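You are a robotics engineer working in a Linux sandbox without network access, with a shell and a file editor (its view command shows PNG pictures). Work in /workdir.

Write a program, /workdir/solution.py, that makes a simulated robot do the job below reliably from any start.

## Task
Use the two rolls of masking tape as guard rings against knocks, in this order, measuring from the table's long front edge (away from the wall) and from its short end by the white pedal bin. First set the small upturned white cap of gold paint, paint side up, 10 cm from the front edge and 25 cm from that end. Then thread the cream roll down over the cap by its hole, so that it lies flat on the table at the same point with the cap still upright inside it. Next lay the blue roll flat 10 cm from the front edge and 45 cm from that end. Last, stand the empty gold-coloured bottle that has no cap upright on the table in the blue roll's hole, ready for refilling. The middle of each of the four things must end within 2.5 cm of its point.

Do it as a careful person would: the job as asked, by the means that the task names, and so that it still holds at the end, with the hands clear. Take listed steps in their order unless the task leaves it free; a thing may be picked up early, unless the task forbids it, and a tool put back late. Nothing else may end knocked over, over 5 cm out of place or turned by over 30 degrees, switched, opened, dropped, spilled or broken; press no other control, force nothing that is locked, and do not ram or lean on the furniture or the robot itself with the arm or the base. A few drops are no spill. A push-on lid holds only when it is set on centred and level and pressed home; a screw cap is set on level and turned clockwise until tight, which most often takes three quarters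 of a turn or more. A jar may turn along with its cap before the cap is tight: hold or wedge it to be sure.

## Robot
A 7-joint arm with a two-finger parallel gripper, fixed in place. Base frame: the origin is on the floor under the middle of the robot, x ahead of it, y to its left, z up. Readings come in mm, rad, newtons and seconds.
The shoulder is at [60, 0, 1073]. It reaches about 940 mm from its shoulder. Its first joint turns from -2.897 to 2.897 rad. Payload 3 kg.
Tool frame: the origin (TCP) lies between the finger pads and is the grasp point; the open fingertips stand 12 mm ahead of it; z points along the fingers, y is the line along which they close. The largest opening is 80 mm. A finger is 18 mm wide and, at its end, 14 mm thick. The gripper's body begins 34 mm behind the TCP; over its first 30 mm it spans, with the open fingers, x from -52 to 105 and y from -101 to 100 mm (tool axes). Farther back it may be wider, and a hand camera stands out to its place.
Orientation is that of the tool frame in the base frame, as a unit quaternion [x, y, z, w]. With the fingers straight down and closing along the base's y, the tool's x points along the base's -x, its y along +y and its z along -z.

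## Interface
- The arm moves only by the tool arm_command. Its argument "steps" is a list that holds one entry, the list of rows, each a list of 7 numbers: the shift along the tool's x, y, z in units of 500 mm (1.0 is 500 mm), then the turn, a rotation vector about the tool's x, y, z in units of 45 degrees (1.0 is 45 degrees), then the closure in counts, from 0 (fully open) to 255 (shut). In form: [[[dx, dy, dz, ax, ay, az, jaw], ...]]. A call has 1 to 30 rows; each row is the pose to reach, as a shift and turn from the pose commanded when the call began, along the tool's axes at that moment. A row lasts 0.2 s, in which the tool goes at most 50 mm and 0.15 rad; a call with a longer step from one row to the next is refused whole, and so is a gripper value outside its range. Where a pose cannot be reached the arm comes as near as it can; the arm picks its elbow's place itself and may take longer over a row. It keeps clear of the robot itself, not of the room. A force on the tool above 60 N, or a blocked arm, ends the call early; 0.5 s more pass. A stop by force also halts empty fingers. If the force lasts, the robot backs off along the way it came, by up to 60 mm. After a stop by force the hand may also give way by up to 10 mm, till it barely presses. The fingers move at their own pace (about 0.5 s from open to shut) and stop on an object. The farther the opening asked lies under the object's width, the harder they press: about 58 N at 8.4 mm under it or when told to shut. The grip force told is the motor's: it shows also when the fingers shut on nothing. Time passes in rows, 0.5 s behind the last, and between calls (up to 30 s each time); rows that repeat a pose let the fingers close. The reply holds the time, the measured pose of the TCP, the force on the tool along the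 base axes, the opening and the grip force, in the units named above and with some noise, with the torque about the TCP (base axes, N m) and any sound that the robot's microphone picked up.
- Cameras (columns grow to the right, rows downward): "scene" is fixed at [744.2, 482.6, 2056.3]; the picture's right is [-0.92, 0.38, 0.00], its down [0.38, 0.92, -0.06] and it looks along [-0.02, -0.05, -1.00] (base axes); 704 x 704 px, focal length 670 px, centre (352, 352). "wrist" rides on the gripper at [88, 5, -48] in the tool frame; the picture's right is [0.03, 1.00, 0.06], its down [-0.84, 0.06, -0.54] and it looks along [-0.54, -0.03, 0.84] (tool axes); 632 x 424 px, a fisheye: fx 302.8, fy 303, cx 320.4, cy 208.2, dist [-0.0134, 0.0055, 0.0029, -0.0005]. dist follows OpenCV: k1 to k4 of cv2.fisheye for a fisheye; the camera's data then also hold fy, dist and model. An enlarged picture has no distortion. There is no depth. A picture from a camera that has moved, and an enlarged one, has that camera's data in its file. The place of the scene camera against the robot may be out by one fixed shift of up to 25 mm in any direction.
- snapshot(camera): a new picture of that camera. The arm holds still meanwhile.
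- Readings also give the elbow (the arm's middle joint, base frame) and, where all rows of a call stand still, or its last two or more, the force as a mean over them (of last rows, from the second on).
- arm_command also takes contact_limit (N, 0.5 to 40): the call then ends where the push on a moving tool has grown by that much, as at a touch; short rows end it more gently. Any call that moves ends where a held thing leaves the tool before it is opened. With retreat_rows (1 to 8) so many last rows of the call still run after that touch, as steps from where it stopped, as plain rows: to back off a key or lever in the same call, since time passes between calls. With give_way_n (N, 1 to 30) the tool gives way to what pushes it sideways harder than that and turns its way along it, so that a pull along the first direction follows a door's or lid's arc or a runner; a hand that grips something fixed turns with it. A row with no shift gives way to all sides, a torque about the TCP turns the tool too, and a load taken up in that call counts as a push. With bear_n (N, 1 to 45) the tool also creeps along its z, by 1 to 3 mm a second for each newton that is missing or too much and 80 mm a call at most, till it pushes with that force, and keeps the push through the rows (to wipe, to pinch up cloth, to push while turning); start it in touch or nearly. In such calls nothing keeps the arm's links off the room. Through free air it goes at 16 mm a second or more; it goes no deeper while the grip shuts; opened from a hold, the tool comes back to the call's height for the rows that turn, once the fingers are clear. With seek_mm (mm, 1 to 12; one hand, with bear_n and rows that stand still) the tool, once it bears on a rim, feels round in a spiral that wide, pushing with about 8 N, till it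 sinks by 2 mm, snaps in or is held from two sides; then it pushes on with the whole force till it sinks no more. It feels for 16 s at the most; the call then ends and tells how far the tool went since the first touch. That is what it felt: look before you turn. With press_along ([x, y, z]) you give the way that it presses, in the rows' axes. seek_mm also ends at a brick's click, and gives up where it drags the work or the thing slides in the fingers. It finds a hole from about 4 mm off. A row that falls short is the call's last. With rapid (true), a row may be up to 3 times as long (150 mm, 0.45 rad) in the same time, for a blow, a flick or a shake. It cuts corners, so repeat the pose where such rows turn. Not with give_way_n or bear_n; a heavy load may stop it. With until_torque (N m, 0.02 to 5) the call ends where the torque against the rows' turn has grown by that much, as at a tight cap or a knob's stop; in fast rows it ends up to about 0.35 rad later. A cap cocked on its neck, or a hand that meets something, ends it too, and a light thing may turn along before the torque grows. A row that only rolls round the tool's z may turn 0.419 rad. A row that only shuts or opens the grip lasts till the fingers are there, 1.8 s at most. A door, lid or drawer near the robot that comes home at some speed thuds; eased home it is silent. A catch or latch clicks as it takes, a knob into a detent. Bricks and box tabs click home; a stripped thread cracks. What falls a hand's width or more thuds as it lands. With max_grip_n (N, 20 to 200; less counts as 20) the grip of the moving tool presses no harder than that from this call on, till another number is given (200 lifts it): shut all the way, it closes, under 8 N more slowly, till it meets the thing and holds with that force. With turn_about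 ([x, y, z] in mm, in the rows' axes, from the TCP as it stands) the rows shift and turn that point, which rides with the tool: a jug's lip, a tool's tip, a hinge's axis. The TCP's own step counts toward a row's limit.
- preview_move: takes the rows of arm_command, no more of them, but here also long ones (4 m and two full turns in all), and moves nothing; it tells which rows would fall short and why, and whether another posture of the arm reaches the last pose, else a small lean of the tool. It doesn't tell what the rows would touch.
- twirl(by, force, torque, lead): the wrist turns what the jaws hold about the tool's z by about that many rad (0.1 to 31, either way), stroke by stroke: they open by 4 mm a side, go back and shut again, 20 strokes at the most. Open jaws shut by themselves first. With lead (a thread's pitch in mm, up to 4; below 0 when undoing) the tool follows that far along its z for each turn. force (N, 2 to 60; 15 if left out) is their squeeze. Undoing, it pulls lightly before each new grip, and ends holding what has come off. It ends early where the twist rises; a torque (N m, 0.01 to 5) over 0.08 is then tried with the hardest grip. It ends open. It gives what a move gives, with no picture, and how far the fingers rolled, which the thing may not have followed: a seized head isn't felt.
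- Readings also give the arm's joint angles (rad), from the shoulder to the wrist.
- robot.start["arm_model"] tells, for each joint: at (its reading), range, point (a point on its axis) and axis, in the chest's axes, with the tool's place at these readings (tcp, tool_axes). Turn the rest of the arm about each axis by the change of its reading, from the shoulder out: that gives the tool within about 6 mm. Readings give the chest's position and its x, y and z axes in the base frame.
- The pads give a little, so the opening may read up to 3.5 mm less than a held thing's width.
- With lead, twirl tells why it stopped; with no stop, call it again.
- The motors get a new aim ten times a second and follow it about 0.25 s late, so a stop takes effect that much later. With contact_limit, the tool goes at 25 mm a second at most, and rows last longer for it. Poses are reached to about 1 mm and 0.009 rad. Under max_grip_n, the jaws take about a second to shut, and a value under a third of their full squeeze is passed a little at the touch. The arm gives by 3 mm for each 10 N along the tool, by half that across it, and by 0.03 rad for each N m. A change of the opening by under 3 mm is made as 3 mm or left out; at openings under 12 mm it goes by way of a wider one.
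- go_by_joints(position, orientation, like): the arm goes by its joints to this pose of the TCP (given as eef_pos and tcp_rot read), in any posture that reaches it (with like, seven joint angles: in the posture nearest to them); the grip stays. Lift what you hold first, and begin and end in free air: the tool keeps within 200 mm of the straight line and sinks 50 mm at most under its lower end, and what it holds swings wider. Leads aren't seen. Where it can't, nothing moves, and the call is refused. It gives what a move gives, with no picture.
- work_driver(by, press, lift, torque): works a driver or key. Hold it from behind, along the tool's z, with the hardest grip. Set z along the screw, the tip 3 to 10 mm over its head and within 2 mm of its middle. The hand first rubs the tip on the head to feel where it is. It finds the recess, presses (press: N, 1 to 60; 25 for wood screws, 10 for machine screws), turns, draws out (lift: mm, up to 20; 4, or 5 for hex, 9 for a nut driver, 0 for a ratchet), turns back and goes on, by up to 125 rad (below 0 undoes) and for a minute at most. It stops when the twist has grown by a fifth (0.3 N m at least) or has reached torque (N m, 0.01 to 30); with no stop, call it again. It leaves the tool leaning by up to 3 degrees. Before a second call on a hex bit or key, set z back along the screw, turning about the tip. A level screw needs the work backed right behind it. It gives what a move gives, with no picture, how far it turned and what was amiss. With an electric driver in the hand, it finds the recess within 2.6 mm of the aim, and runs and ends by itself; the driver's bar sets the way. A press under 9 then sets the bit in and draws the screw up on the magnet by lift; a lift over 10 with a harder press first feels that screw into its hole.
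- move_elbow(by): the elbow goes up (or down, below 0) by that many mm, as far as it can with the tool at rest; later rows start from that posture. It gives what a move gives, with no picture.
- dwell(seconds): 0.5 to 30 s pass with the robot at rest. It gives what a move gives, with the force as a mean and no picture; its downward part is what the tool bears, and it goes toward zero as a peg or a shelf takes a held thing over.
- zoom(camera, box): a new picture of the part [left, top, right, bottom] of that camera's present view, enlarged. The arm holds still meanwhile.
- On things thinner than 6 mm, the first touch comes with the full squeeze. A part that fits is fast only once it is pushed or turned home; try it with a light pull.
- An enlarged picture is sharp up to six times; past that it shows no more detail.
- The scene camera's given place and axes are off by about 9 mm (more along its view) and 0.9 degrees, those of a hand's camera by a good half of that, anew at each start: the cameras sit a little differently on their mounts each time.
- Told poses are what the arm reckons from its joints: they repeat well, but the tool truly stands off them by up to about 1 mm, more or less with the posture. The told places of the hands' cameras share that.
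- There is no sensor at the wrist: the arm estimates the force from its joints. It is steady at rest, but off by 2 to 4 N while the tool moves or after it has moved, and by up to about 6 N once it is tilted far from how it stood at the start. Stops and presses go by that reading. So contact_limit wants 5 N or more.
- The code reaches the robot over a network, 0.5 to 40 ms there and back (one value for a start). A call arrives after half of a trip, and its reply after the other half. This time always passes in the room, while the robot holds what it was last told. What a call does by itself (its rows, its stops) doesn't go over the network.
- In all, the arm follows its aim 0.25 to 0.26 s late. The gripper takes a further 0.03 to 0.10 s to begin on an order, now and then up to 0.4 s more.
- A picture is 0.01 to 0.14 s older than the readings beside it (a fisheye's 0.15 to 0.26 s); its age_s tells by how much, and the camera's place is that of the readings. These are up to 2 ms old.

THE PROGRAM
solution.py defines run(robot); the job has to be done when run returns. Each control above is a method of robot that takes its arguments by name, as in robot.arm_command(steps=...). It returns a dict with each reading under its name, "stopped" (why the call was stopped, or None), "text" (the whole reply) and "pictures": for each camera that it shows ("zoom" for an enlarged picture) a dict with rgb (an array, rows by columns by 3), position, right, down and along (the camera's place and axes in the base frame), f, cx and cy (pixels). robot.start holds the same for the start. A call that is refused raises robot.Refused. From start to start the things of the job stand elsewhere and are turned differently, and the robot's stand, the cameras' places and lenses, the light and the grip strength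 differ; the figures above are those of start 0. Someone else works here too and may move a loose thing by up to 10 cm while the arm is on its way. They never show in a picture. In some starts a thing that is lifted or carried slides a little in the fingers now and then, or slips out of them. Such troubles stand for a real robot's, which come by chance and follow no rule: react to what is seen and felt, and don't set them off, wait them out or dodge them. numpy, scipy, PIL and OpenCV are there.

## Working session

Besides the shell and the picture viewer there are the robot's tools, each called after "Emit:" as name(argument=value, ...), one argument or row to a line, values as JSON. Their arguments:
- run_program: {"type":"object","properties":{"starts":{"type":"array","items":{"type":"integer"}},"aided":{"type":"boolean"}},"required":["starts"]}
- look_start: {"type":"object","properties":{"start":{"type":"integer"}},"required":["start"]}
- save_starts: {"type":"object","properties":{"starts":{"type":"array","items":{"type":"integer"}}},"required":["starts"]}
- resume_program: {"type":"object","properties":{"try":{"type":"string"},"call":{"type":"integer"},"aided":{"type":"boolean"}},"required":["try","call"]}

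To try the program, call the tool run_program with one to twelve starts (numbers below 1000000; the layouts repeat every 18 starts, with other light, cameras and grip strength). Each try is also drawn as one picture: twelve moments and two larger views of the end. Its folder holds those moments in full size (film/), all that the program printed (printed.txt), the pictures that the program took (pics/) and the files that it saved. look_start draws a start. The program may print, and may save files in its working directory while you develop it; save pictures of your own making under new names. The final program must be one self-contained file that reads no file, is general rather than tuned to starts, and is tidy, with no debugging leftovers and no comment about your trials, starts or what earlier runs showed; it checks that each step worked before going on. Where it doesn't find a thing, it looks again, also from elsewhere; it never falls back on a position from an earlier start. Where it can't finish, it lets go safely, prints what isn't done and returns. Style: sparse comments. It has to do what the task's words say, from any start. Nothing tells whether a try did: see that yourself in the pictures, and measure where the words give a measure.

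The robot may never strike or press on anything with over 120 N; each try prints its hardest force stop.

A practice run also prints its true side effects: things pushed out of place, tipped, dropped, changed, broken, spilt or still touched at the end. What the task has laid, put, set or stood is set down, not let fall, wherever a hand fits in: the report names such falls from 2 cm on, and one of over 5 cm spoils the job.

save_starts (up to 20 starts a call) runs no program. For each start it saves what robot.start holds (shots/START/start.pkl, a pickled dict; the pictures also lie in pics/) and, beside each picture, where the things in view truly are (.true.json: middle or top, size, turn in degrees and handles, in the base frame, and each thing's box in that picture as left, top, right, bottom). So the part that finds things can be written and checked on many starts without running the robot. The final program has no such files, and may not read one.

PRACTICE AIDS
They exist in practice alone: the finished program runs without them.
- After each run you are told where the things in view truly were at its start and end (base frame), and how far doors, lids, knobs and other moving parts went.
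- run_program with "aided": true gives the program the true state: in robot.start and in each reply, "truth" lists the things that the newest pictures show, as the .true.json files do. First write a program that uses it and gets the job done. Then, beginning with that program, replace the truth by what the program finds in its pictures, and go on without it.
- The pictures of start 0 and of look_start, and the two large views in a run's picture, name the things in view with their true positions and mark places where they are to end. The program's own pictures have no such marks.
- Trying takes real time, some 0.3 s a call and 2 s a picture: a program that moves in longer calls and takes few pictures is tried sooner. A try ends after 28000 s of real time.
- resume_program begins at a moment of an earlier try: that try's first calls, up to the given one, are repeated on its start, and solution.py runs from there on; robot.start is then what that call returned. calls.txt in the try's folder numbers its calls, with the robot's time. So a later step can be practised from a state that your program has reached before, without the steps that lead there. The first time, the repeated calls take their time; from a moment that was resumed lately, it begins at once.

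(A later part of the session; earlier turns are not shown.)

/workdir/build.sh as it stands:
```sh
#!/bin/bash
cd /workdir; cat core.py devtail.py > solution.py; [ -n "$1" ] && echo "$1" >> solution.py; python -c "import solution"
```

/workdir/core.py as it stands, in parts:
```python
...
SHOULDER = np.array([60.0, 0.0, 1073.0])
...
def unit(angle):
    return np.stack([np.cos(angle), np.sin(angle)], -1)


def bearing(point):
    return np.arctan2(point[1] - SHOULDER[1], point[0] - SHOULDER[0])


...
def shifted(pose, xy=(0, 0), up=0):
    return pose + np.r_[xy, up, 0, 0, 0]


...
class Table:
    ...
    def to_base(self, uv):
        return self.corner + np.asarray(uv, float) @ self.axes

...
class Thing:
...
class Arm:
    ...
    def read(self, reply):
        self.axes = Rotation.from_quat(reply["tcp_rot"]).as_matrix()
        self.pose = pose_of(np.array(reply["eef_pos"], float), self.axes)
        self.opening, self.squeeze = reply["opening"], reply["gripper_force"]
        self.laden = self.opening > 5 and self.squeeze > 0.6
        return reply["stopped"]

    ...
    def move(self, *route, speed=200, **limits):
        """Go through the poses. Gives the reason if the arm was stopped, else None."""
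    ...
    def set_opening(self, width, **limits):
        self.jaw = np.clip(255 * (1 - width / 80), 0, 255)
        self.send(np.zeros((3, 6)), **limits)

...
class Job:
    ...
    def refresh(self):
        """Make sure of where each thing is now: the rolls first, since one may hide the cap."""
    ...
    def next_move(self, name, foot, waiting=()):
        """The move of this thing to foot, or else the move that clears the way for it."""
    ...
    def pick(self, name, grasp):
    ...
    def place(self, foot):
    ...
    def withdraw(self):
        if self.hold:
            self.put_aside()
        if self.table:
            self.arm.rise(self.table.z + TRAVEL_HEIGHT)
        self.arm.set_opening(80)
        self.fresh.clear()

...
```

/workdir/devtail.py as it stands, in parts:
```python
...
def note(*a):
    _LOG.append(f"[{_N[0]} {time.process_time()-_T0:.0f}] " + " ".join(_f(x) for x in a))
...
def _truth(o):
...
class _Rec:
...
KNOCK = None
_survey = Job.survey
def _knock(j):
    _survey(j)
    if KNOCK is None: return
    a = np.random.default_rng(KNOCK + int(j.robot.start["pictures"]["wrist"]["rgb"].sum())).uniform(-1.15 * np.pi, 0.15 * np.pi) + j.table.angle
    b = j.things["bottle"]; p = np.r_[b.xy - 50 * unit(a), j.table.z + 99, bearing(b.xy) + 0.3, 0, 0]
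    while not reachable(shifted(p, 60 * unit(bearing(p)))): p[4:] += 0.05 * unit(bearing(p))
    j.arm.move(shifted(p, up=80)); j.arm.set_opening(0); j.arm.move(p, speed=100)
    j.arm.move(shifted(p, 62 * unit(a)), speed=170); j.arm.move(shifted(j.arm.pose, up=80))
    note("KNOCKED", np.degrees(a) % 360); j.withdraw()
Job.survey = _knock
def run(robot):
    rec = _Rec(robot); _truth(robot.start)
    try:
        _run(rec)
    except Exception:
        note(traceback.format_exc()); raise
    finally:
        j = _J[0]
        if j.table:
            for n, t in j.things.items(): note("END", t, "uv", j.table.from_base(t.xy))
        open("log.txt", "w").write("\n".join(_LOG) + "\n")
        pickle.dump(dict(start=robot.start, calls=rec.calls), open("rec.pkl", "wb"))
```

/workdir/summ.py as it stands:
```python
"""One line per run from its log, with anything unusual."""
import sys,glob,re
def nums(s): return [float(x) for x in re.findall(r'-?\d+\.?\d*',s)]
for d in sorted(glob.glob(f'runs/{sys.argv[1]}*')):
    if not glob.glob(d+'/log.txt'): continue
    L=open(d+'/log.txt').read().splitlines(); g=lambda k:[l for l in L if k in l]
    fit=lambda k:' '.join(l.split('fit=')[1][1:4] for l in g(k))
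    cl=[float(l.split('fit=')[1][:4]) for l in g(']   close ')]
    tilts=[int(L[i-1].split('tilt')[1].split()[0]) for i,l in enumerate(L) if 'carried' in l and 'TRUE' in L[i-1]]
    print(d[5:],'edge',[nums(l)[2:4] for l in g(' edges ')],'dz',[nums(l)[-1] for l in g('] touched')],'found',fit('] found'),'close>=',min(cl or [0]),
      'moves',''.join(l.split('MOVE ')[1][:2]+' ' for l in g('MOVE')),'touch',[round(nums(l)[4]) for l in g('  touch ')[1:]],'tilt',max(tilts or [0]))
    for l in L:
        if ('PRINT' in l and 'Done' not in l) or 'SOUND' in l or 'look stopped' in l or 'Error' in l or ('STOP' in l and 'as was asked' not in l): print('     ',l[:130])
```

```bash
cd /workdir && grep -v "  view" runs/029_start107/log.txt | sed -n '/MOVE blue/,$p' | cut -c1-170
```

```text
[79 24] MOVE blue roll [748.84 378.7  785.4    2.07   0.     0.  ] [483.97 372.11 769.9 ]
[82 24]   close blue roll [786.57 399.51 769.9 ] s=0.940 fit=0.98 [-1.4 -0.7]
[85 24]   close blue roll [785.87 400.21 769.9 ] s=0.940 fit=0.95 [-0.7  0.7]
[86 24]   at grasp [-0.44  0.5  -0.4   0.   -0.    0.01] 37.50
[87 24]     TRUE blue roll [785. 400. 782.] tilt 0 tool [  0.5  -44.02   3.06] 
[87 24]   gripped 15.40 44.30 17.86
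[87 24]   route [ 0.  0. 25.  0.  0.  0.] [444.3  351.1  785.     2.07  -0.     0.  ]
[88 24]     TRUE blue roll [785. 400. 806.] tilt 0 tool [ -0.16 -44.04   3.49] 
[88 24]   carried None 15.40 43.80
[89 24]     TRUE blue roll [484. 373. 807.] tilt 0 tool [  0.32 -44.63   3.46] 
[89 24]   carried None 15.40 43.80
[91 25]     TRUE blue roll [483. 372. 792.] tilt 0 tool [  0.01 -44.43   3.64] 
[92 25] STOP stopped in row 10: the force on the tool changed by as much as was asked; the commanded pose now lies on the row's line, as far along as the tool got [1.5, 0
[92 25]     TRUE blue roll [484. 373. 782.] tilt 0 tool [  0.38 -44.42   3.08] 
[92 25]   touch [ 0.6  0.8 -0.1  0.   0.   0. ]
[98 25] grasp cost bottle 11.60
[98 25] MOVE bottle [460.87 533.11 835.9    1.62   0.     0.  ] [483.93 374.33 769.9 ]
[101 25]   close bottle [459.47 532.41 769.9 ] s=1.000 fit=0.89 [-1.4 -0.7]
[104 26]   close bottle [459.47 532.41 769.9 ] s=1.000 fit=0.88 [-0.  0.]
[105 26]   at grasp [ 0.53 -0.41 -0.5   0.   -0.    0.  ] 57.00
[108 26]   gripped 36.20 6.60 37.00
[108 26]   route [ 0.    0.   37.97  0.    0.    0.  ] [484.44 373.82 835.4    1.62  -0.     0.  ]
[109 26]     TRUE bottle [459. 531. 856.] tilt 0 tool [ 1.2   0.48 17.4 ] 
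[109 26]   carried None 36.20 6.60
[110 26] STOP stopped in row 4: the held thing left the tool; the commanded pose is now the measured one [0.6, 1.3, 0.4]
[110 26]     TRUE bottle [464. 511. 818.] tilt 0 tool [-38.63   2.99  55.62] 
[110 26]   carried stopped in row 4: the held thing left the tool; the commanded pose is now the measured one 34.80 0.00
[110 26] PRINT Starting again with the bottle: it slipped.
[121 27] refound bottle [464.8  512.19 769.9 ] s=1.000 fit=0.85
[121 27] grasp cost bottle 11.56
[121 27] MOVE bottle [464.8  512.19 835.9    1.6    0.     0.  ] [482.53 374.33 769.9 ]
[124 27]   close bottle [464.1  512.19 769.9 ] s=1.000 fit=0.86 [-0.7  0. ]
[127 28]   close bottle [464.1  512.19 769.9 ] s=1.000 fit=0.87 [-0.  0.]
[128 28]   at grasp [ 0.1   0.51  0.5  -0.   -0.   -0.01] 57.00
[131 28]   gripped 36.20 5.40 37.00
[131 28]   route [ 0.    0.   37.97  0.    0.    0.  ] [482.62 374.84 836.5    1.6    0.    -0.01]
[132 28]     TRUE bottle [464. 511. 856.] tilt 0 tool [ 1.16  0.31 18.41] 
[132 28]   carried None 36.20 5.30
[133 28]     TRUE bottle [483. 374. 855.] tilt 0 tool [ 1.42 -0.65 18.71] 
[133 28]   carried None 36.20 5.50
[134 28]   close blue roll [483.23 373.63 769.9 ] s=0.940 fit=0.78 [ 0.7 -0.7]
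[135 28]     TRUE bottle [484. 373. 828.] tilt 0 tool [ 1.01 -0.57 18.41] 
[136 28]     TRUE bottle [483. 373. 818.] tilt 0 tool [ 1.63 -0.13 18.31] 
[136 28]   touch [ 0.18 -0.14 -0.2   0.    0.    0.  ]
[142 28] PRINT Done: the cap stands in the cream roll and the bottle in the blue roll, each at its point.
[142 28] END cap [287.29 375.79 769.9 ] s=1.022 fit=0.96 uv [253.28 101.11]
[142 28] END cream roll [279.09 372.43 769.9 ] s=0.940 fit=0.97 uv [245.14  97.64]
[142 28] END blue roll [483.93 374.33 769.9 ] s=0.940 fit=0.96 uv [449.93 102.22]
[142 28] END bottle [482.79 374.38 769.9 ] s=1.000 fit=0.86 uv [448.79 102.25]
```

Emit:
resume_program(
  try="028_start107",
  call=98,
  aided=true,
)

```text
start 107: the program crashed; ended at 181 s after 0 calls; force stops 0; side effects: none; picture: runs/030_start107/film.png
truly, at the start (base frame, mm): upturned cap of gold paint middle [392.0, 516.0, 779.0], turned -130.0 degrees; bare front strip top [814.0, 393.0, 770.0], turned -1.0 degrees; masking tape middle [264.0, 479.0, 782.0], turned 39.0 degrees; masking tape middle [787.0, 399.0, 782.0], turned -169.0 degrees; empty uncapped paint bottle middle [460.0, 531.0, 818.0], turned -150.0 degrees; wooden stir stick middle [125.0, 558.0, 771.0], turned -16.0 degrees; stubby yellow brush middle [184.0, 587.0, 776.0], turned -4.0 degrees; fine black brush middle [205.0, 672.0, 773.0], turned -8.0 degrees; wide red brush middle [163.0, 731.0, 775.0], turned -11.0 degrees; turntable plate middle [435.0, 635.0, 812.0], turned to 0.0 degrees (shut 0.0, open 360.0)
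truly, at the end (base frame, mm): upturned cap of gold paint middle [284.0, 376.0, 779.0], turned -107.0 degrees; bare front strip top [814.0, 393.0, 770.0], turned -1.0 degrees; masking tape middle [280.0, 370.0, 782.0], turned 41.0 degrees; masking tape middle [885.0, 398.0, 782.0], turned -169.0 degrees; empty uncapped paint bottle middle [460.0, 531.0, 818.0], turned -150.0 degrees; turntable plate middle [435.0, 635.0, 812.0], turned to 0.0 degrees (shut 0.0, open 360.0); turntable stand middle [435.0, 635.0, 787.0], turned -2.0 degrees; white mixing cup middle [556.0, 608.0, 786.0], turned -42.0 degrees; gold paint bottle cap middle [578.0, 765.0, 862.0], turned 4.0 degrees; blue mixing cup middle [368.0, 762.0, 786.0], turned -16.0 degrees; gold paint bottle middle [578.0, 765.0, 818.0], turned 4.0 degrees; stubby yellow brush middle [184.0, 587.0, 776.0], turned -4.0 degrees; fine black brush middle [205.0, 672.0, 773.0], turned -8.0 degrees; rinse jar middle [500.0, 858.0, 815.0], turned 28.0 degrees; wooden stir stick middle [125.0, 558.0, 771.0], turned -16.0 degrees; wide red brush middle [163.0, 731.0, 775.0], turned -11.0 degrees
truly, parts that move: turntable plate turns from 0 (shut) to 360 (open) degrees: 0 at the start, 0 to 0 on the way, 0 at the end
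Traceback (most recent call last):
  File "solution.py", line 1282, in run
    _run(rec)
    ~~~~^^^^^
  File "solution.py", line 1192, in run
    job = Job(robot)
  File "solution.py", line 1265, in _i
    def _i(s, r): _J.append(s); _init(s, r)
                                ~~~~~^^^^^^
  File "solution.py", line 822, in __init__
    self.arm = Arm(robot)
               ~~~^^^^^^^
  File "solution.py", line 742, in __init__
    camera = robot.start["pictures"]["wrist"]
             ~~~~~~~~~~~~~~~~~~~~~~~^^^^^^^^^
KeyError: 'wrist'

During handling of the above exception, another exception occurred:

Traceback (most recent call last):
  File "solution.py", line 1287, in run
    if j.table:
       ^^^^^^^
AttributeError: 'Job' object has no attribute 'table'
```

```bash
cd /workdir && python - <<'EOF'
s=open('devtail.py').read()
s=s.replace("""    _survey(j)
    if KNOCK is None: return
""","""    _survey(j)
    if PUSH is not None: _push(j)
    if KNOCK is None: return
""")
s=s.replace("""Job.survey = _knock
""","""Job.survey = _knock
PUSH = None
def _push(j):
    rng = np.random.default_rng(PUSH + int(j.robot.start["pictures"]["wrist"]["rgb"].sum()))
    D, v = rng.uniform(902, 938), rng.uniform(70, 170)
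    line = j.table.to_base([(u, v) for u in range(500, 1000, 2)])
    xy = line[np.argmin(np.abs(norm(line - SHOULDER[:2], axis=1) - 870))]
    for _ in range(3):
        name, g, foot = j.next_move("blue roll", np.r_[xy, j.table.z])
        with contextlib.suppress(Setback): j.pick(name, g); j.place(foot)
        j.withdraw(); j.refresh()
        if norm(j.things["blue roll"].xy - xy) < 10: break
    else: return
    xy = j.things["blue roll"].xy; b = bearing(xy); out = unit(b)
    p = np.r_[xy - 85 * out, j.table.z + 22, b + np.pi, np.radians(40) * out]
    j.arm.move(shifted(p, up=120)); j.arm.set_opening(0, max_grip_n=20); j.arm.move(p, speed=80)
    j.arm.move(np.r_[SHOULDER[:2] + (D - j.things["blue roll"].radius - 14) * out, p[2:]], speed=40)
    j.arm.move(shifted(j.arm.pose, -20 * out), shifted(j.arm.pose, -20 * out, 80))
    note("PUSHED", D); j.withdraw(); j.refresh()
""")
s=s.replace("""    rec = _Rec(robot); _truth(robot.start)
""","""    rec = _Rec(robot); _truth(robot.start)
    for cam in ("wrist", "scene"):
        if cam not in rec.start["pictures"]: rec.start["pictures"][cam] = robot.snapshot(camera=cam)["pictures"][cam]
""")
open('devtail.py','w').write(s)
EOF
./build.sh && echo ok
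```

```text
ok
```

Emit:
resume_program(
  try="028_start107",
  call=98,
  aided=true,
)

```text
start 107: the program ran to its end; ended at 508 s after 194 calls; force stops 0; side effects: none; picture: runs/031_start107/film.png
truly, at the start (base frame, mm): upturned cap of gold paint middle [392.0, 516.0, 779.0], turned -130.0 degrees; bare front strip top [814.0, 393.0, 770.0], turned -1.0 degrees; masking tape middle [264.0, 479.0, 782.0], turned 39.0 degrees; masking tape middle [787.0, 399.0, 782.0], turned -169.0 degrees; empty uncapped paint bottle middle [460.0, 531.0, 818.0], turned -150.0 degrees; wooden stir stick middle [125.0, 558.0, 771.0], turned -16.0 degrees; stubby yellow brush middle [184.0, 587.0, 776.0], turned -4.0 degrees; fine black brush middle [205.0, 672.0, 773.0], turned -8.0 degrees; wide red brush middle [163.0, 731.0, 775.0], turned -11.0 degrees; turntable plate middle [435.0, 635.0, 812.0], turned to 0.0 degrees (shut 0.0, open 360.0)
truly, at the end (base frame, mm): upturned cap of gold paint middle [285.0, 375.0, 779.0], turned -107.0 degrees; bare front strip top [814.0, 393.0, 770.0], turned -1.0 degrees; masking tape middle [277.0, 372.0, 782.0], turned 45.0 degrees; masking tape middle [483.0, 374.0, 782.0], turned -171.0 degrees; empty uncapped paint bottle middle [483.0, 375.0, 818.0], turned -138.0 degrees; turntable plate middle [435.0, 635.0, 812.0], turned to 0.0 degrees (shut 0.0, open 360.0); white mixing cup middle [556.0, 608.0, 786.0], turned -42.0 degrees; turntable stand middle [435.0, 635.0, 787.0], turned -2.0 degrees; stubby yellow brush middle [184.0, 587.0, 776.0], turned -4.0 degrees; gold paint bottle cap middle [578.0, 765.0, 862.0], turned 4.0 degrees; gold paint bottle middle [578.0, 765.0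, 818.0], turned 4.0 degrees; fine black brush middle [205.0, 672.0, 773.0], turned -8.0 degrees; blue mixing cup middle [368.0, 762.0, 786.0], turned -16.0 degrees; wooden stir stick middle [125.0, 558.0, 771.0], turned -16.0 degrees
truly, parts that move: turntable plate turns from 0 (shut) to 360 (open) degrees: 0 at the start, 0 to 0 on the way, 0 at the end
Starting again with the bottle: it slipped.
Done: the cap stands in the cream roll and the bottle in the blue roll, each at its point.
```

```bash
cd /workdir && grep -v "  view" runs/031_start107/log.txt | sed -n '/pull cost/,/MOVE bottle/p' | cut -c1-170;  grep -v "  view" runs/031_start107/log.txt | grep -B9 -A3 "it slipped" | cut -c1-170; ./build.sh 'PUSH = 1'
```

```text
[109 28] pull cost blue roll 32.00
[109 28] MOVE blue roll [859.13 385.73 800.57   3.59   0.71   0.34] [484.05 372.77 769.8 ]
[111 28]   close blue roll [884.75 398.07 769.8 ] s=0.932 fit=0.98 [-1.4 -0.7]
[115 28]   touch [ 0.17  0.07  1.03  0.   -0.   -0.  ]
[116 28]     TRUE blue roll [820. 366. 782.] tilt 0 tool [ 7.13  0.72 31.11] 
[116 28]   pulled [-62.6 -30.2  -1.2  -0.    0.    0. ]
[125 30] tilt blue roll [820.05 366.07 769.8 ] s=0.932 fit=0.96 blue roll [819.35 366.06 771.53] s=0.932 fit=0.96 [-0.01  0.03]
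[125 30] refound blue roll [820.05 366.07 769.8 ] s=0.932 fit=0.96
[129 31] grasp cost blue roll 8.91
[129 31] MOVE blue roll [780.02 346.79 787.03   2.02   0.05   0.02] [484.05 372.77 769.8 ]
[132 31]   close blue roll [819.35 366.07 769.8 ] s=0.932 fit=0.98 [-0.7  0. ]
[135 31]   close blue roll [819.35 366.77 769.8 ] s=0.932 fit=0.93 [0.  0.7]
[136 31]   at grasp [-0.12 -0.19  0.07 -0.    0.    0.  ] 37.00
[137 31]     TRUE blue roll [818. 368. 783.] tilt 2 tool [ -1.9  -43.78   6.64] 
[137 31]   gripped 15.90 44.30 17.71
[137 31]   route [ 0.  0. 25.  0.  0.  0.] [443.94 353.27 787.3    2.02   0.    -0.  ]
[138 31]     TRUE blue roll [818. 368. 808.] tilt 2 tool [ -2.08 -44.11   6.31] 
[138 31]   carried None 15.90 44.00
[139 31]     TRUE blue roll [482. 374. 807.] tilt 1 tool [ -2.24 -43.58   5.74] 
[139 31]   carried None 15.70 44.30
[141 32]     TRUE blue roll [483. 374. 791.] tilt 1 tool [ -2.08 -43.79   6.04] 
[142 32] STOP stopped in row 9: the force on the tool changed by as much as was asked; the commanded pose now lies on the row's line, as far along as the tool got [0.3, 0
[142 32]     TRUE blue roll [483. 374. 782.] tilt 0 tool [ -1.51 -43.69   5.61] 
[142 32]   touch [ 0.36  0.23 -0.3   0.01  0.02  0.  ]
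[148 33] grasp cost bottle 11.79
[148 33] MOVE bottle [460.25 533.07 835.03   1.62   0.     0.  ] [483.86 375.34 769.8 ]
[154 33]   close bottle [459.55 533.07 769.8 ] s=0.992 fit=0.87 [-0.  0.]
[155 33]   at grasp [ 0.25  0.63 -0.13  0.   -0.   -0.  ] 56.70
[158 33]   gripped 36.20 6.90 36.70
[158 33]   route [ 0.    0.   37.77  0.    0.    0.  ] [484.11 375.97 834.9    1.62   0.    -0.  ]
[159 33]     TRUE bottle [460. 531. 856.] tilt 0 tool [ 2.36 -0.61 16.91] 
[159 33]   carried None 36.20 6.90
[160 33] STOP stopped in row 5: the held thing left the tool; the commanded pose is now the measured one [1.5, -1.1, 0.9]
[160 33]     TRUE bottle [465. 495. 818.] tilt 0 tool [-51.5    7.03  54.7 ] 
[160 33]   carried stopped in row 5: the held thing left the tool; the commanded pose is now the measured one 34.80 0.10
[160 33] PRINT Starting again with the bottle: it slipped.
[171 34] refound bottle [465.84 496.04 769.8 ] s=0.992 fit=0.84
[171 35] grasp cost bottle 11.74
[171 35] MOVE bottle [465.84 496.04 835.03   1.58   0.     0.  ] [482.46 376.74 769.8 ]
```

Emit:
run_program(
  starts=[0,1,2,3,4,5],
  aided=true,
)

```text
start 0: the program ran to its end; ended at 85 s after 35 calls; force stops 0; side effects: none; picture: runs/032_start0/film.png
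truly, at the start (base frame, mm): upturned cap of gold paint middle [448.0, 531.0, 767.0], turned -178.0 degrees; bare front strip top [855.0, 471.0, 758.0], turned 3.0 degrees; masking tape middle [296.0, 513.0, 771.0], turned 91.0 degrees; masking tape middle [738.0, 466.0, 771.0], turned -120.0 degrees; empty uncapped paint bottle middle [613.0, 551.0, 806.0], turned 102.0 degrees; wooden stir stick middle [236.0, 601.0, 759.0], turned 17.0 degrees; stubby yellow brush middle [223.0, 678.0, 764.0], turned -5.0 degrees
truly, at the end (base frame, mm): upturned cap of gold paint middle [448.0, 531.0, 767.0], turned -178.0 degrees; bare front strip top [855.0, 471.0, 758.0], turned 3.0 degrees; masking tape middle [296.0, 513.0, 771.0], turned 91.0 degrees; masking tape middle [738.0, 466.0, 771.0], turned -120.0 degrees; empty uncapped paint bottle middle [613.0, 551.0, 806.0], turned 102.0 degrees; wooden stir stick middle [236.0, 601.0, 759.0], turned 17.0 degrees; turntable plate middle [468.0, 703.0, 801.0], turned to 0.0 degrees (shut 0.0, open 360.0); stubby yellow brush middle [223.0, 678.0, 764.0], turned -5.0 degrees; turntable stand middle [468.0, 703.0, 775.0], turned 5.0 degrees; fine black brush middle [233.0, 716.0, 761.0], turned 2.0 degrees; white mixing cup middle [647.0, 699.0, 774.0], turned -11.0 degrees; wide red brush middle [208.0, 762.0, 763.0], turned 6.0 degrees
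truly, parts that move: turntable plate turns from 0 (shut) to 360 (open) degrees: 0 at the start, 0 to 0 on the way, 0 at the end
Stopped: the hand has no way to move the blue roll. Not done: cap, cream roll, blue roll, bottle.

start 1: the program ran to its end; ended at 93 s after 37 calls; force stops 0; side effects: none; picture: runs/032_start1/film.png
truly, at the start (base frame, mm): upturned cap of gold paint middle [356.0, 549.0, 766.0], turned -144.0 degrees; bare front strip top [781.0, 441.0, 756.0], turned 3.0 degrees; masking tape middle [81.0, 472.0, 769.0], turned 78.0 degrees; masking tape middle [477.0, 419.0, 769.0], turned -171.0 degrees; empty uncapped paint bottle middle [689.0, 533.0, 804.0], turned -21.0 degrees
truly, at the end (base frame, mm): upturned cap of gold paint middle [356.0, 549.0, 766.0], turned -144.0 degrees; bare front strip top [781.0, 441.0, 756.0], turned 3.0 degrees; masking tape middle [81.0, 472.0, 769.0], turned 78.0 degrees; masking tape middle [477.0, 419.0, 769.0], turned -171.0 degrees; empty uncapped paint bottle middle [689.0, 533.0, 804.0], turned -21.0 degrees; wooden stir stick middle [93.0, 588.0, 757.0], turned -7.0 degrees; stubby yellow brush middle [168.0, 633.0, 762.0], turned 18.0 degrees; turntable plate middle [388.0, 665.0, 799.0], turned to 0.0 degrees (shut 0.0, open 360.0); turntable stand middle [388.0, 665.0, 773.0], turned 0.0 degrees; fine black brush middle [136.0, 686.0, 759.0], turned 2.0 degrees; wide red brush middle [134.0, 731.0, 761.0], turned 6.0 degrees; white mixing cup middle [580.0, 650.0, 773.0], turned 21.0 degrees
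truly, parts that move: turntable plate turns from 0 (shut) to 360 (open) degrees: 0 at the start, 0 to 0 on the way, 0 at the end
Stopped: the hand has no way to move the blue roll. Not done: cap, cream roll, blue roll, bottle.

start 2: the program ran to its end; ended at 87 s after 35 calls; force stops 0; side effects: none; picture: runs/032_start2/film.png
truly, at the start (base frame, mm): upturned cap of gold paint middle [488.0, 476.0, 764.0], turned 91.0 degrees; bare front strip top [883.0, 408.0, 755.0], turned 2.0 degrees; masking tape middle [138.0, 451.0, 768.0], turned -82.0 degrees; masking tape middle [674.0, 392.0, 768.0], turned -67.0 degrees; empty uncapped paint bottle middle [601.0, 501.0, 803.0], turned 23.0 degrees
truly, at the end (base frame, mm): upturned cap of gold paint middle [488.0, 476.0, 764.0], turned 91.0 degrees; bare front strip top [883.0, 408.0, 755.0], turned 2.0 degrees; masking tape middle [138.0, 451.0, 768.0], turned -82.0 degrees; masking tape middle [674.0, 392.0, 768.0], turned -67.0 degrees; empty uncapped paint bottle middle [601.0, 501.0, 803.0], turned 23.0 degrees; stubby yellow brush middle [251.0, 590.0, 761.0], turned 21.0 degrees; wooden stir stick middle [200.0, 584.0, 756.0], turned -33.0 degrees; turntable plate middle [497.0, 632.0, 798.0], turned to -0.0 degrees (shut 0.0, open 360.0); fine black brush middle [269.0, 659.0, 758.0], turned -10.0 degrees; turntable stand middle [497.0, 632.0, 772.0], turned 24.0 degrees; wide red brush middle [241.0, 710.0, 760.0], turned 5.0 degrees; white mixing cup middle [670.0, 613.0, 771.0], turned -43.0 degrees; blue mixing cup middle [446.0, 772.0, 771.0], turned -21.0 degrees; sponge middle [308.0, 798.0, 771.0]
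truly, parts that move: turntable plate turns from 0 (shut) to 360 (open) degrees: -0 at the start, -0 to -0 on the way, -0 at the end
Stopped: the hand has no way to move the blue roll. Not done: cap, cream roll, blue roll, bottle.

start 3: the program ran to its end; ended at 86 s after 35 calls; force stops 0; side effects: none; picture: runs/032_start3/film.png
truly, at the start (base frame, mm): upturned cap of gold paint middle [544.0, 460.0, 771.0], turned 50.0 degrees; bare front strip top [846.0, 437.0, 761.0], turned 0.0 degrees; masking tape middle [163.0, 528.0, 774.0], turned -44.0 degrees; masking tape middle [757.0, 434.0, 774.0], turned -33.0 degrees; empty uncapped paint bottle middle [384.0, 528.0, 809.0], turned -87.0 degrees; wooden stir stick middle [254.0, 608.0, 762.0], turned -2.0 degrees; turntable plate middle [477.0, 681.0, 804.0], turned to 0.0 degrees (shut 0.0, open 360.0); stubby yellow brush middle [153.0, 636.0, 768.0], turned -6.0 degrees; turntable stand middle [477.0, 681.0, 778.0], turned -22.0 degrees; white mixing cup middle [598.0, 618.0, 778.0], turned -7.0 degrees; fine black brush middle [227.0, 715.0, 764.0], turned -5.0 degrees; wide red brush middle [214.0, 758.0, 766.0], turned 3.0 degrees
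truly, at the end (base frame, mm): upturned cap of gold paint middle [544.0, 460.0, 771.0], turned 50.0 degrees; bare front strip top [846.0, 437.0, 761.0], turned 0.0 degrees; masking tape middle [163.0, 528.0, 774.0], turned -44.0 degrees; masking tape middle [757.0, 434.0, 774.0], turned -33.0 degrees; empty uncapped paint bottle middle [384.0, 528.0, 809.0], turned -87.0 degrees; wooden stir stick middle [254.0, 608.0, 762.0], turned -2.0 degrees; stubby yellow brush middle [153.0, 636.0, 768.0], turned -6.0 degrees; turntable plate middle [477.0, 681.0, 804.0], turned to 0.0 degrees (shut 0.0, open 360.0); fine black brush middle [227.0, 715.0, 764.0], turned -5.0 degrees; turntable stand middle [477.0, 681.0, 778.0], turned -22.0 degrees; white mixing cup middle [598.0, 618.0, 778.0], turned -7.0 degrees; wide red brush middle [214.0, 758.0, 766.0], turned 3.0 degrees; blue mixing cup middle [377.0, 808.0, 778.0], turned 8.0 degrees
truly, parts that move: turntable plate turns from 0 (shut) to 360 (open) degrees: 0 at the start, 0 to 0 on the way, 0 at the end
Stopped: the hand has no way to move the blue roll. Not done: cap, cream roll, blue roll, bottle.

start 4: the program ran to its end; ended at 86 s after 35 calls; force stops 0; side effects: none; picture: runs/032_start4/film.png
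truly, at the start (base frame, mm): upturned cap of gold paint middle [469.0, 530.0, 775.0], turned -80.0 degrees; bare front strip top [796.0, 479.0, 766.0], turned 3.0 degrees; masking tape middle [158.0, 556.0, 779.0], turned -7.0 degrees; masking tape middle [668.0, 519.0, 779.0], turned -35.0 degrees; empty uncapped paint bottle middle [530.0, 553.0, 814.0], turned -29.0 degrees
truly, at the end (base frame, mm): upturned cap of gold paint middle [469.0, 530.0, 775.0], turned -80.0 degrees; bare front strip top [796.0, 479.0, 766.0], turned 3.0 degrees; masking tape middle [158.0, 556.0, 779.0], turned -7.0 degrees; masking tape middle [668.0, 519.0, 779.0], turned -35.0 degrees; empty uncapped paint bottle middle [530.0, 553.0, 814.0], turned -29.0 degrees; wooden stir stick middle [193.0, 642.0, 767.0], turned 2.0 degrees; stubby yellow brush middle [132.0, 651.0, 772.0], turned 16.0 degrees; turntable plate middle [404.0, 709.0, 809.0], turned to 0.0 degrees (shut 0.0, open 360.0); turntable stand middle [404.0, 709.0, 783.0], turned 49.0 degrees; fine black brush middle [132.0, 727.0, 769.0], turned 13.0 degrees; wide red brush middle [165.0, 773.0, 771.0], turned 7.0 degrees; white mixing cup middle [561.0, 660.0, 782.0], turned 16.0 degrees; blue mixing cup middle [297.0, 829.0, 782.0], turned 7.0 degrees
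truly, parts that move: turntable plate turns from 0 (shut) to 360 (open) degrees: 0 at the start, 0 to 0 on the way, 0 at the end
Stopped: the hand has no way to move the blue roll. Not done: cap, cream roll, blue roll, bottle.

start 5: the program ran to its end; ended at 324 s after 171 calls; force stops 0; side effects: none; picture: runs/032_start5/film.png
truly, at the start (base frame, mm): upturned cap of gold paint middle [620.0, 351.0, 767.0], turned -44.0 degrees; bare front strip top [903.0, 419.0, 758.0], turned -2.0 degrees; masking tape middle [270.0, 502.0, 771.0], turned -162.0 degrees; masking tape middle [834.0, 435.0, 771.0], turned -63.0 degrees; empty uncapped paint bottle middle [567.0, 542.0, 806.0], turned 23.0 degrees; stubby yellow brush middle [241.0, 646.0, 764.0], turned -8.0 degrees; wooden stir stick middle [298.0, 602.0, 759.0], turned -21.0 degrees; fine black brush middle [282.0, 692.0, 761.0], turned -6.0 degrees; wide red brush middle [300.0, 752.0, 763.0], turned -6.0 degrees; sanding block middle [234.0, 870.0, 773.0], turned 129.0 degrees
truly, at the end (base frame, mm): upturned cap of gold paint middle [372.0, 411.0, 767.0], turned -44.0 degrees; bare front strip top [903.0, 419.0, 758.0], turned -2.0 degrees; masking tape middle [376.0, 403.0, 771.0], turned -162.0 degrees; masking tape middle [572.0, 404.0, 771.0], turned -62.0 degrees; empty uncapped paint bottle middle [574.0, 403.0, 806.0], turned 23.0 degrees; turntable plate middle [532.0, 668.0, 800.0], turned to 0.0 degrees (shut 0.0, open 360.0); turntable stand middle [532.0, 668.0, 775.0], turned 38.0 degrees; white mixing cup middle [699.0, 691.0, 774.0], turned 31.0 degrees; wooden stir stick middle [298.0, 602.0, 759.0], turned -21.0 degrees; gold paint bottle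 cap middle [681.0, 811.0, 850.0], turned 64.0 degrees; blue mixing cup middle [462.0, 788.0, 774.0], turned 26.0 degrees; fine black brush middle [282.0, 692.0, 761.0], turned -6.0 degrees; gold paint bottle middle [681.0, 811.0, 806.0], turned 64.0 degrees; stubby yellow brush middle [241.0, 646.0, 764.0], turned -8.0 degrees
truly, parts that move: turntable plate turns from 0 (shut) to 360 (open) degrees: 0 at the start, 0 to 0 on the way, 0 at the end
Done: the cap stands in the cream roll and the bottle in the blue roll, each at its point.
```

```bash
cd /workdir && grep -v "  view" runs/032_start5/log.txt | grep -A8 "PUSHED\|pull cost" | cut -c1-150; python - <<'EOF'
s=open('devtail.py').read()
s=s.replace("""        name, g, foot = j.next_move("blue roll", np.r_[xy, j.table.z])
""","""        keep = Thing.grip_angles
        Thing.grip_angles = lambda t: [a for a in keep(t) if a[1] > 0.3 or t.name != "blue roll"]
        try: name, g, foot = j.next_move("blue roll", np.r_[xy, j.table.z])
        finally: Thing.grip_angles = keep
""")
open('devtail.py','w').write(s)
EOF
./build.sh 'PUSH = 1'
```

```text
[60 24] PUSHED 907.86
[68 26] tilt blue roll [850.66 490.21 758.  ] s=1.038 fit=0.87 blue roll [850.67 490.21 758.9 ] s=1.038 fit=0.87 [-0.01  0.01]
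[68 26] refound blue roll [850.66 490.21 758.  ] s=1.038 fit=0.87
[70 27] grasp cost cap 13.45
[70 27] MOVE cap [619.04 351.6  773.5    1.78   0.     0.  ] [372.23 409.16 758.  ]
[73 27]   close cap [619.74 350.9  758.  ] s=1.016 fit=0.95 [ 0.7 -0.7]
[76 27]   close cap [619.74 350.9  758.  ] s=1.016 fit=0.93 [0. 0.]
[77 28]   at grasp [ 0.26  0.1   0.4   0.   -0.   -0.  ] 52.90
[78 28]   gripped 31.80 17.60 33.53
--
[113 31] pull cost blue roll 58.01
[113 31] MOVE blue roll [811.58 466.65 791.47   3.7    0.67   0.41] [572.14 403.4  758.  ]
[115 31]   close blue roll [850.66 491.61 758.  ] s=1.038 fit=0.98 [0.  0.7]
[119 31] STOP stopped in row 6: the force on the tool changed by as much as was asked; the commanded pose now lies on the row's line, as far along as 
[119 31]   touch [ 0.02  0.35  7.73  0.    0.   -0.  ]
[120 31]     TRUE blue roll [792. 454. 771.] tilt 0 tool [12.64  0.97 52.59] 
[120 31]   pulled [-59.4 -37.1   1.5  -0.   -0.   -0. ]
[129 34] tilt blue roll [791.96 452.91 758.  ] s=1.038 fit=0.95 blue roll [791.27 452.21 760.37] s=1.038 fit=0.93 [-0.04  0.  ]
[129 34] refound blue roll [791.96 452.91 758.  ] s=1.038 fit=0.95
```

Emit:
run_program(
  starts=[0,1,2,3,4,6],
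  aided=true,
)

```text
start 0: the program ran to its end; ended at 326 s after 171 calls; force stops 0; side effects: none; picture: runs/033_start0/film.png
truly, at the start (base frame, mm): upturned cap of gold paint middle [448.0, 531.0, 767.0], turned -178.0 degrees; bare front strip top [855.0, 471.0, 758.0], turned 3.0 degrees; masking tape middle [296.0, 513.0, 771.0], turned 91.0 degrees; masking tape middle [738.0, 466.0, 771.0], turned -120.0 degrees; empty uncapped paint bottle middle [613.0, 551.0, 806.0], turned 102.0 degrees; wooden stir stick middle [236.0, 601.0, 759.0], turned 17.0 degrees; stubby yellow brush middle [223.0, 678.0, 764.0], turned -5.0 degrees
truly, at the end (base frame, mm): upturned cap of gold paint middle [327.0, 420.0, 767.0], turned 166.0 degrees; bare front strip top [855.0, 471.0, 758.0], turned 3.0 degrees; masking tape middle [323.0, 413.0, 771.0], turned 91.0 degrees; masking tape middle [529.0, 426.0, 771.0], turned -156.0 degrees; empty uncapped paint bottle middle [530.0, 427.0, 806.0], turned 103.0 degrees; turntable plate middle [468.0, 703.0, 801.0], turned to 0.0 degrees (shut 0.0, open 360.0); turntable stand middle [468.0, 703.0, 775.0], turned 5.0 degrees; white mixing cup middle [647.0, 699.0, 774.0], turned -11.0 degrees; wooden stir stick middle [236.0, 601.0, 759.0], turned 17.0 degrees; stubby yellow brush middle [223.0, 678.0, 764.0], turned -5.0 degrees; gold paint bottle cap middle [597.0, 847.0, 850.0], turned 56.0 degrees; blue mixing cup middle [369.0, 802.0, 774.0], turned -42.0 degrees; fine black brush middle [233.0, 716.0, 761.0], turned 2.0 degrees; gold paint bottle middle [597.0, 847.0, 806.0], turned 56.0 degrees
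truly, parts that move: turntable plate turns from 0 (shut) to 360 (open) degrees: 0 at the start, 0 to 0 on the way, 0 at the end
Done: the cap stands in the cream roll and the bottle in the blue roll, each at its point.

start 1: the program ran to its end; ended at 299 s after 161 calls; force stops 0; side effects: none; picture: runs/033_start1/film.png
truly, at the start (base frame, mm): upturned cap of gold paint middle [356.0, 549.0, 766.0], turned -144.0 degrees; bare front strip top [781.0, 441.0, 756.0], turned 3.0 degrees; masking tape middle [81.0, 472.0, 769.0], turned 78.0 degrees; masking tape middle [477.0, 419.0, 769.0], turned -171.0 degrees; empty uncapped paint bottle middle [689.0, 533.0, 804.0], turned -21.0 degrees
truly, at the end (base frame, mm): upturned cap of gold paint middle [252.0, 387.0, 765.0], turned -114.0 degrees; bare front strip top [781.0, 441.0, 756.0], turned 3.0 degrees; masking tape middle [246.0, 379.0, 769.0], turned 80.0 degrees; masking tape middle [453.0, 395.0, 769.0], turned -163.0 degrees; empty uncapped paint bottle middle [453.0, 393.0, 804.0], turned -21.0 degrees; turntable plate middle [388.0, 665.0, 799.0], turned to 0.0 degrees (shut 0.0, open 360.0); turntable stand middle [388.0, 665.0, 773.0], turned 0.0 degrees; white mixing cup middle [580.0, 650.0, 773.0], turned 21.0 degrees; stubby yellow brush middle [168.0, 633.0, 762.0], turned 18.0 degrees; gold paint bottle cap middle [521.0, 796.0, 848.0], turned 43.0 degrees; gold paint bottle middle [521.0, 796.0, 804.0], turned 43.0 degrees; wooden stir stick middle [93.0, 588.0, 757.0], turned -7.0 degrees; rinse jar middle [446.0, 826.0, 801.0], turned 56.0 degrees; fine black brush middle [136.0, 686.0, 759.0], turned 2.0 degrees
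truly, parts that move: turntable plate turns from 0 (shut) to 360 (open) degrees: 0 at the start, 0 to 0 on the way, 0 at the end
Done: the cap stands in the cream roll and the bottle in the blue roll, each at its point.

start 2: the program ran to its end; ended at 282 s after 155 calls; force stops 0; side effects: none; picture: runs/033_start2/film.png
truly, at the start (base frame, mm): upturned cap of gold paint middle [488.0, 476.0, 764.0], turned 91.0 degrees; bare front strip top [883.0, 408.0, 755.0], turned 2.0 degrees; masking tape middle [138.0, 451.0, 768.0], turned -82.0 degrees; masking tape middle [674.0, 392.0, 768.0], turned -67.0 degrees; empty uncapped paint bottle middle [601.0, 501.0, 803.0], turned 23.0 degrees
truly, at the end (base frame, mm): upturned cap of gold paint middle [353.0, 365.0, 764.0], turned 91.0 degrees; bare front strip top [883.0, 408.0, 755.0], turned 2.0 degrees; masking tape middle [345.0, 361.0, 768.0], turned -85.0 degrees; masking tape middle [554.0, 372.0, 768.0], turned -107.0 degrees; empty uncapped paint bottle middle [555.0, 371.0, 803.0], turned 23.0 degrees; turntable plate middle [497.0, 632.0, 798.0], turned to -0.0 degrees (shut 0.0, open 360.0); turntable stand middle [497.0, 632.0, 772.0], turned 24.0 degrees; white mixing cup middle [670.0, 613.0, 771.0], turned -43.0 degrees; stubby yellow brush middle [251.0, 590.0, 761.0], turned 21.0 degrees; gold paint bottle cap middle [639.0, 776.0, 847.0], turned 48.0 degrees; fine black brush middle [269.0, 659.0, 758.0], turned -10.0 degrees; gold paint bottle middle [639.0, 776.0, 803.0], turned 48.0 degrees; rinse jar middle [557.0, 787.0, 800.0], turned 0.0 degrees; blue mixing cup middle [446.0, 772.0, 771.0], turned -21.0 degrees
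truly, parts that move: turntable plate turns from 0 (shut) to 360 (open) degrees: -0 at the start, -0 to -0 on the way, -0 at the end
Done: the cap stands in the cream roll and the bottle in the blue roll, each at its point.

start 3: the program ran to its end; ended at 298 s after 174 calls; force stops 0; side effects: none; picture: runs/033_start3/film.png
truly, at the start (base frame, mm): upturned cap of gold paint middle [544.0, 460.0, 771.0], turned 50.0 degrees; bare front strip top [846.0, 437.0, 761.0], turned 0.0 degrees; masking tape middle [163.0, 528.0, 774.0], turned -44.0 degrees; masking tape middle [757.0, 434.0, 774.0], turned -33.0 degrees; empty uncapped paint bottle middle [384.0, 528.0, 809.0], turned -87.0 degrees; wooden stir stick middle [254.0, 608.0, 762.0], turned -2.0 degrees; turntable plate middle [477.0, 681.0, 804.0], turned to 0.0 degrees (shut 0.0, open 360.0); stubby yellow brush middle [153.0, 636.0, 768.0], turned -6.0 degrees; turntable stand middle [477.0, 681.0, 778.0], turned -22.0 degrees; white mixing cup middle [598.0, 618.0, 778.0], turned -7.0 degrees; fine black brush middle [227.0, 715.0, 764.0], turned -5.0 degrees; wide red brush middle [214.0, 758.0, 766.0], turned 3.0 degrees
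truly, at the end (base frame, mm): upturned cap of gold paint middle [319.0, 406.0, 771.0], turned 47.0 degrees; bare front strip top [846.0, 437.0, 761.0], turned 0.0 degrees; masking tape middle [319.0, 396.0, 774.0], turned -62.0 degrees; masking tape middle [516.0, 411.0, 774.0], turned -33.0 degrees; empty uncapped paint bottle middle [516.0, 412.0, 809.0], turned -87.0 degrees; white mixing cup middle [598.0, 618.0, 778.0], turned -7.0 degrees; turntable plate middle [477.0, 681.0, 804.0], turned to 0.0 degrees (shut 0.0, open 360.0); turntable stand middle [477.0, 681.0, 778.0], turned -22.0 degrees; wooden stir stick middle [254.0, 608.0, 762.0], turned -2.0 degrees; gold paint bottle cap middle [590.0, 825.0, 853.0], turned 40.0 degrees; fine black brush middle [227.0, 715.0, 764.0], turned -5.0 degrees; gold paint bottle middle [590.0, 825.0, 809.0], turned 40.0 degrees; blue mixing cup middle [377.0, 808.0, 778.0], turned 8.0 degrees
truly, parts that move: turntable plate turns from 0 (shut) to 360 (open) degrees: 0 at the start, 0 to 0 on the way, 0 at the end
Done: the cap stands in the cream roll and the bottle in the blue roll, each at its point.

start 4: the program ran to its end; ended at 84 s after 35 calls; force stops 0; side effects: none; picture: runs/033_start4/film.png
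truly, at the start (base frame, mm): upturned cap of gold paint middle [469.0, 530.0, 775.0], turned -80.0 degrees; bare front strip top [796.0, 479.0, 766.0], turned 3.0 degrees; masking tape middle [158.0, 556.0, 779.0], turned -7.0 degrees; masking tape middle [668.0, 519.0, 779.0], turned -35.0 degrees; empty uncapped paint bottle middle [530.0, 553.0, 814.0], turned -29.0 degrees
truly, at the end (base frame, mm): upturned cap of gold paint middle [469.0, 530.0, 775.0], turned -80.0 degrees; bare front strip top [796.0, 479.0, 766.0], turned 3.0 degrees; masking tape middle [158.0, 556.0, 779.0], turned -7.0 degrees; masking tape middle [668.0, 519.0, 779.0], turned -35.0 degrees; empty uncapped paint bottle middle [530.0, 553.0, 814.0], turned -29.0 degrees; wooden stir stick middle [193.0, 642.0, 767.0], turned 2.0 degrees; stubby yellow brush middle [132.0, 651.0, 772.0], turned 16.0 degrees; turntable plate middle [404.0, 709.0, 809.0], turned to 0.0 degrees (shut 0.0, open 360.0); turntable stand middle [404.0, 709.0, 783.0], turned 49.0 degrees; fine black brush middle [132.0, 727.0, 769.0], turned 13.0 degrees; wide red brush middle [165.0, 773.0, 771.0], turned 7.0 degrees; white mixing cup middle [561.0, 660.0, 782.0], turned 16.0 degrees; blue mixing cup middle [297.0, 829.0, 782.0], turned 7.0 degrees
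truly, parts that move: turntable plate turns from 0 (shut) to 360 (open) degrees: 0 at the start, 0 to 0 on the way, 0 at the end
Stopped: the hand has no way to move the blue roll. Not done: cap, cream roll, blue roll, bottle.

start 6: the program ran to its end; ended at 90 s after 37 calls; force stops 0; side effects: none; picture: runs/033_start6/film.png
truly, at the start (base frame, mm): upturned cap of gold paint middle [412.0, 470.0, 764.0], turned 143.0 degrees; bare front strip top [808.0, 412.0, 755.0], turned 1.0 degrees; masking tape middle [104.0, 505.0, 768.0], turned 27.0 degrees; masking tape middle [499.0, 419.0, 768.0], turned -88.0 degrees; empty uncapped paint bottle middle [619.0, 519.0, 803.0], turned -59.0 degrees; wooden stir stick middle [199.0, 559.0, 756.0], turned -39.0 degrees; stubby yellow brush middle [215.0, 639.0, 761.0], turned 4.0 degrees; turntable plate middle [440.0, 647.0, 798.0], turned to 0.0 degrees (shut 0.0, open 360.0); turntable stand middle [440.0, 647.0, 772.0], turned 10.0 degrees; fine black brush middle [172.0, 680.0, 758.0], turned 0.0 degrees; white mixing cup middle [601.0, 592.0, 771.0], turned -54.0 degrees
truly, at the end (base frame, mm): upturned cap of gold paint middle [412.0, 470.0, 764.0], turned 143.0 degrees; bare front strip top [808.0, 412.0, 755.0], turned 1.0 degrees; masking tape middle [104.0, 505.0, 768.0], turned 27.0 degrees; masking tape middle [499.0, 419.0, 768.0], turned -88.0 degrees; empty uncapped paint bottle middle [619.0, 519.0, 803.0], turned -59.0 degrees; wooden stir stick middle [199.0, 559.0, 756.0], turned -39.0 degrees; stubby yellow brush middle [215.0, 639.0, 761.0], turned 4.0 degrees; turntable plate middle [440.0, 647.0, 798.0], turned to 0.0 degrees (shut 0.0, open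 360.0); fine black brush middle [172.0, 680.0, 758.0], turned 0.0 degrees; turntable stand middle [440.0, 647.0, 772.0], turned 10.0 degrees; wide red brush middle [171.0, 725.0, 760.0], turned 4.0 degrees; white mixing cup middle [601.0, 592.0, 771.0], turned -54.0 degrees
truly, parts that move: turntable plate turns from 0 (shut) to 360 (open) degrees: 0 at the start, 0 to 0 on the way, 0 at the end
Stopped: the hand has no way to move the blue roll. Not done: cap, cream roll, blue roll, bottle.
```

```bash
cd /workdir && for s in 0 1 2 3; do echo == $s; grep "PUSHED" runs/033_start$s/log.txt; grep -v "  view" runs/033_start$s/log.txt | grep -A6 "pull cost" | grep -v "MOVE\|tilt blue" | cut -c1-120; done; tail -9 runs/033_start4/log.txt | cut -c1-100; python summ.py 033
```

```text
== 0
[60 23] PUSHED 935.31
[113 30] pull cost blue roll 82.79
[115 31]   close blue roll [844.3  512.96 757.7 ] s=1.000 fit=0.98 [0.  2.1]
[119 31] STOP stopped in row 7: the force on the tool changed by as much as was asked; the commanded pose now lies on th
[119 31]   touch [ 1.    0.83  6.9   0.   -0.    0.  ]
[120 31]     TRUE blue roll [787. 476. 771.] tilt 0 tool [16.93  0.31 54.19] 
[120 31]   pulled [-58.6 -37.9   1.7   0.    0.    0. ]
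== 1
[64 24] PUSHED 905.95
== 2
[62 25] PUSHED 905.51
== 3
[34 23] grasp cost blue roll inf
[34 24] grasp cost blue roll inf
[34 24] grasp cost blue roll inf
[34 24] grasp cost blue roll inf
[35 24] PRINT Stopped: the hand has no way to move the blue roll. Not done: cap, cream roll, blue ro
[35 24] END cap [468.86 528.28 765.6 ] s=1.000 fit=0.80 uv [457.63 192.13]
[35 24] END cream roll [156.76 555.88 765.6 ] s=1.000 fit=0.94 uv [147.4  236.02]
[35 24] END blue roll [666.06 517.88 765.6 ] s=0.992 fit=0.93 uv [654.02 171.42]
[35 24] END bottle [529.06 551.38 765.6 ] s=0.984 fit=0.82 uv [518.96 212.04]
033_start0 edge [[4.23, 9.11]] dz [0.14] found .83 .95 .95 .86 close>= 0.78 moves ca cr bl bl bo  touch [0, 0, 0, 7, 0, 0] tilt 7
033_start1 edge [[4.31, 7.73]] dz [0.33] found .79 .95 .94 .89 close>= 0.78 moves ca cr bl bo  touch [0, 0, 0, 2, 0] tilt 18
033_start2 edge [[3.57, 5.34]] dz [0.56] found .86 .95 .95 .89 close>= 0.79 moves ca cr bl bo  touch [0, 0, 0, 2, -1] tilt 18
033_start3 edge [[3.21, 6.93]] dz [-3.37] found .77 .93 .92 .82 close>= 0.79 moves ca cr bl bo  touch [10, 0, 0, 0, 0] tilt 0
      [80 27] STOP stopped in row 4: the held thing left the tool; the commanded pose is now the measured one [1.3, -0.3, -0.2]
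033_start4 edge [[3.6, 7.79]] dz [-0.51] found .79 .94 .93 .82 close>= 0 moves  touch [] tilt 0
      [35 24] PRINT Stopped: the hand has no way to move the blue roll. Not done: cap, cream roll, blue roll, bottle.
033_start6 edge [[3.37, 7.04]] dz [-0.38] found .80 .94 .95 .84 close>= 0 moves  touch [] tilt 0
      [37 24] PRINT Stopped: the hand has no way to move the blue roll. Not done: cap, cream roll, blue roll, bottle.
```

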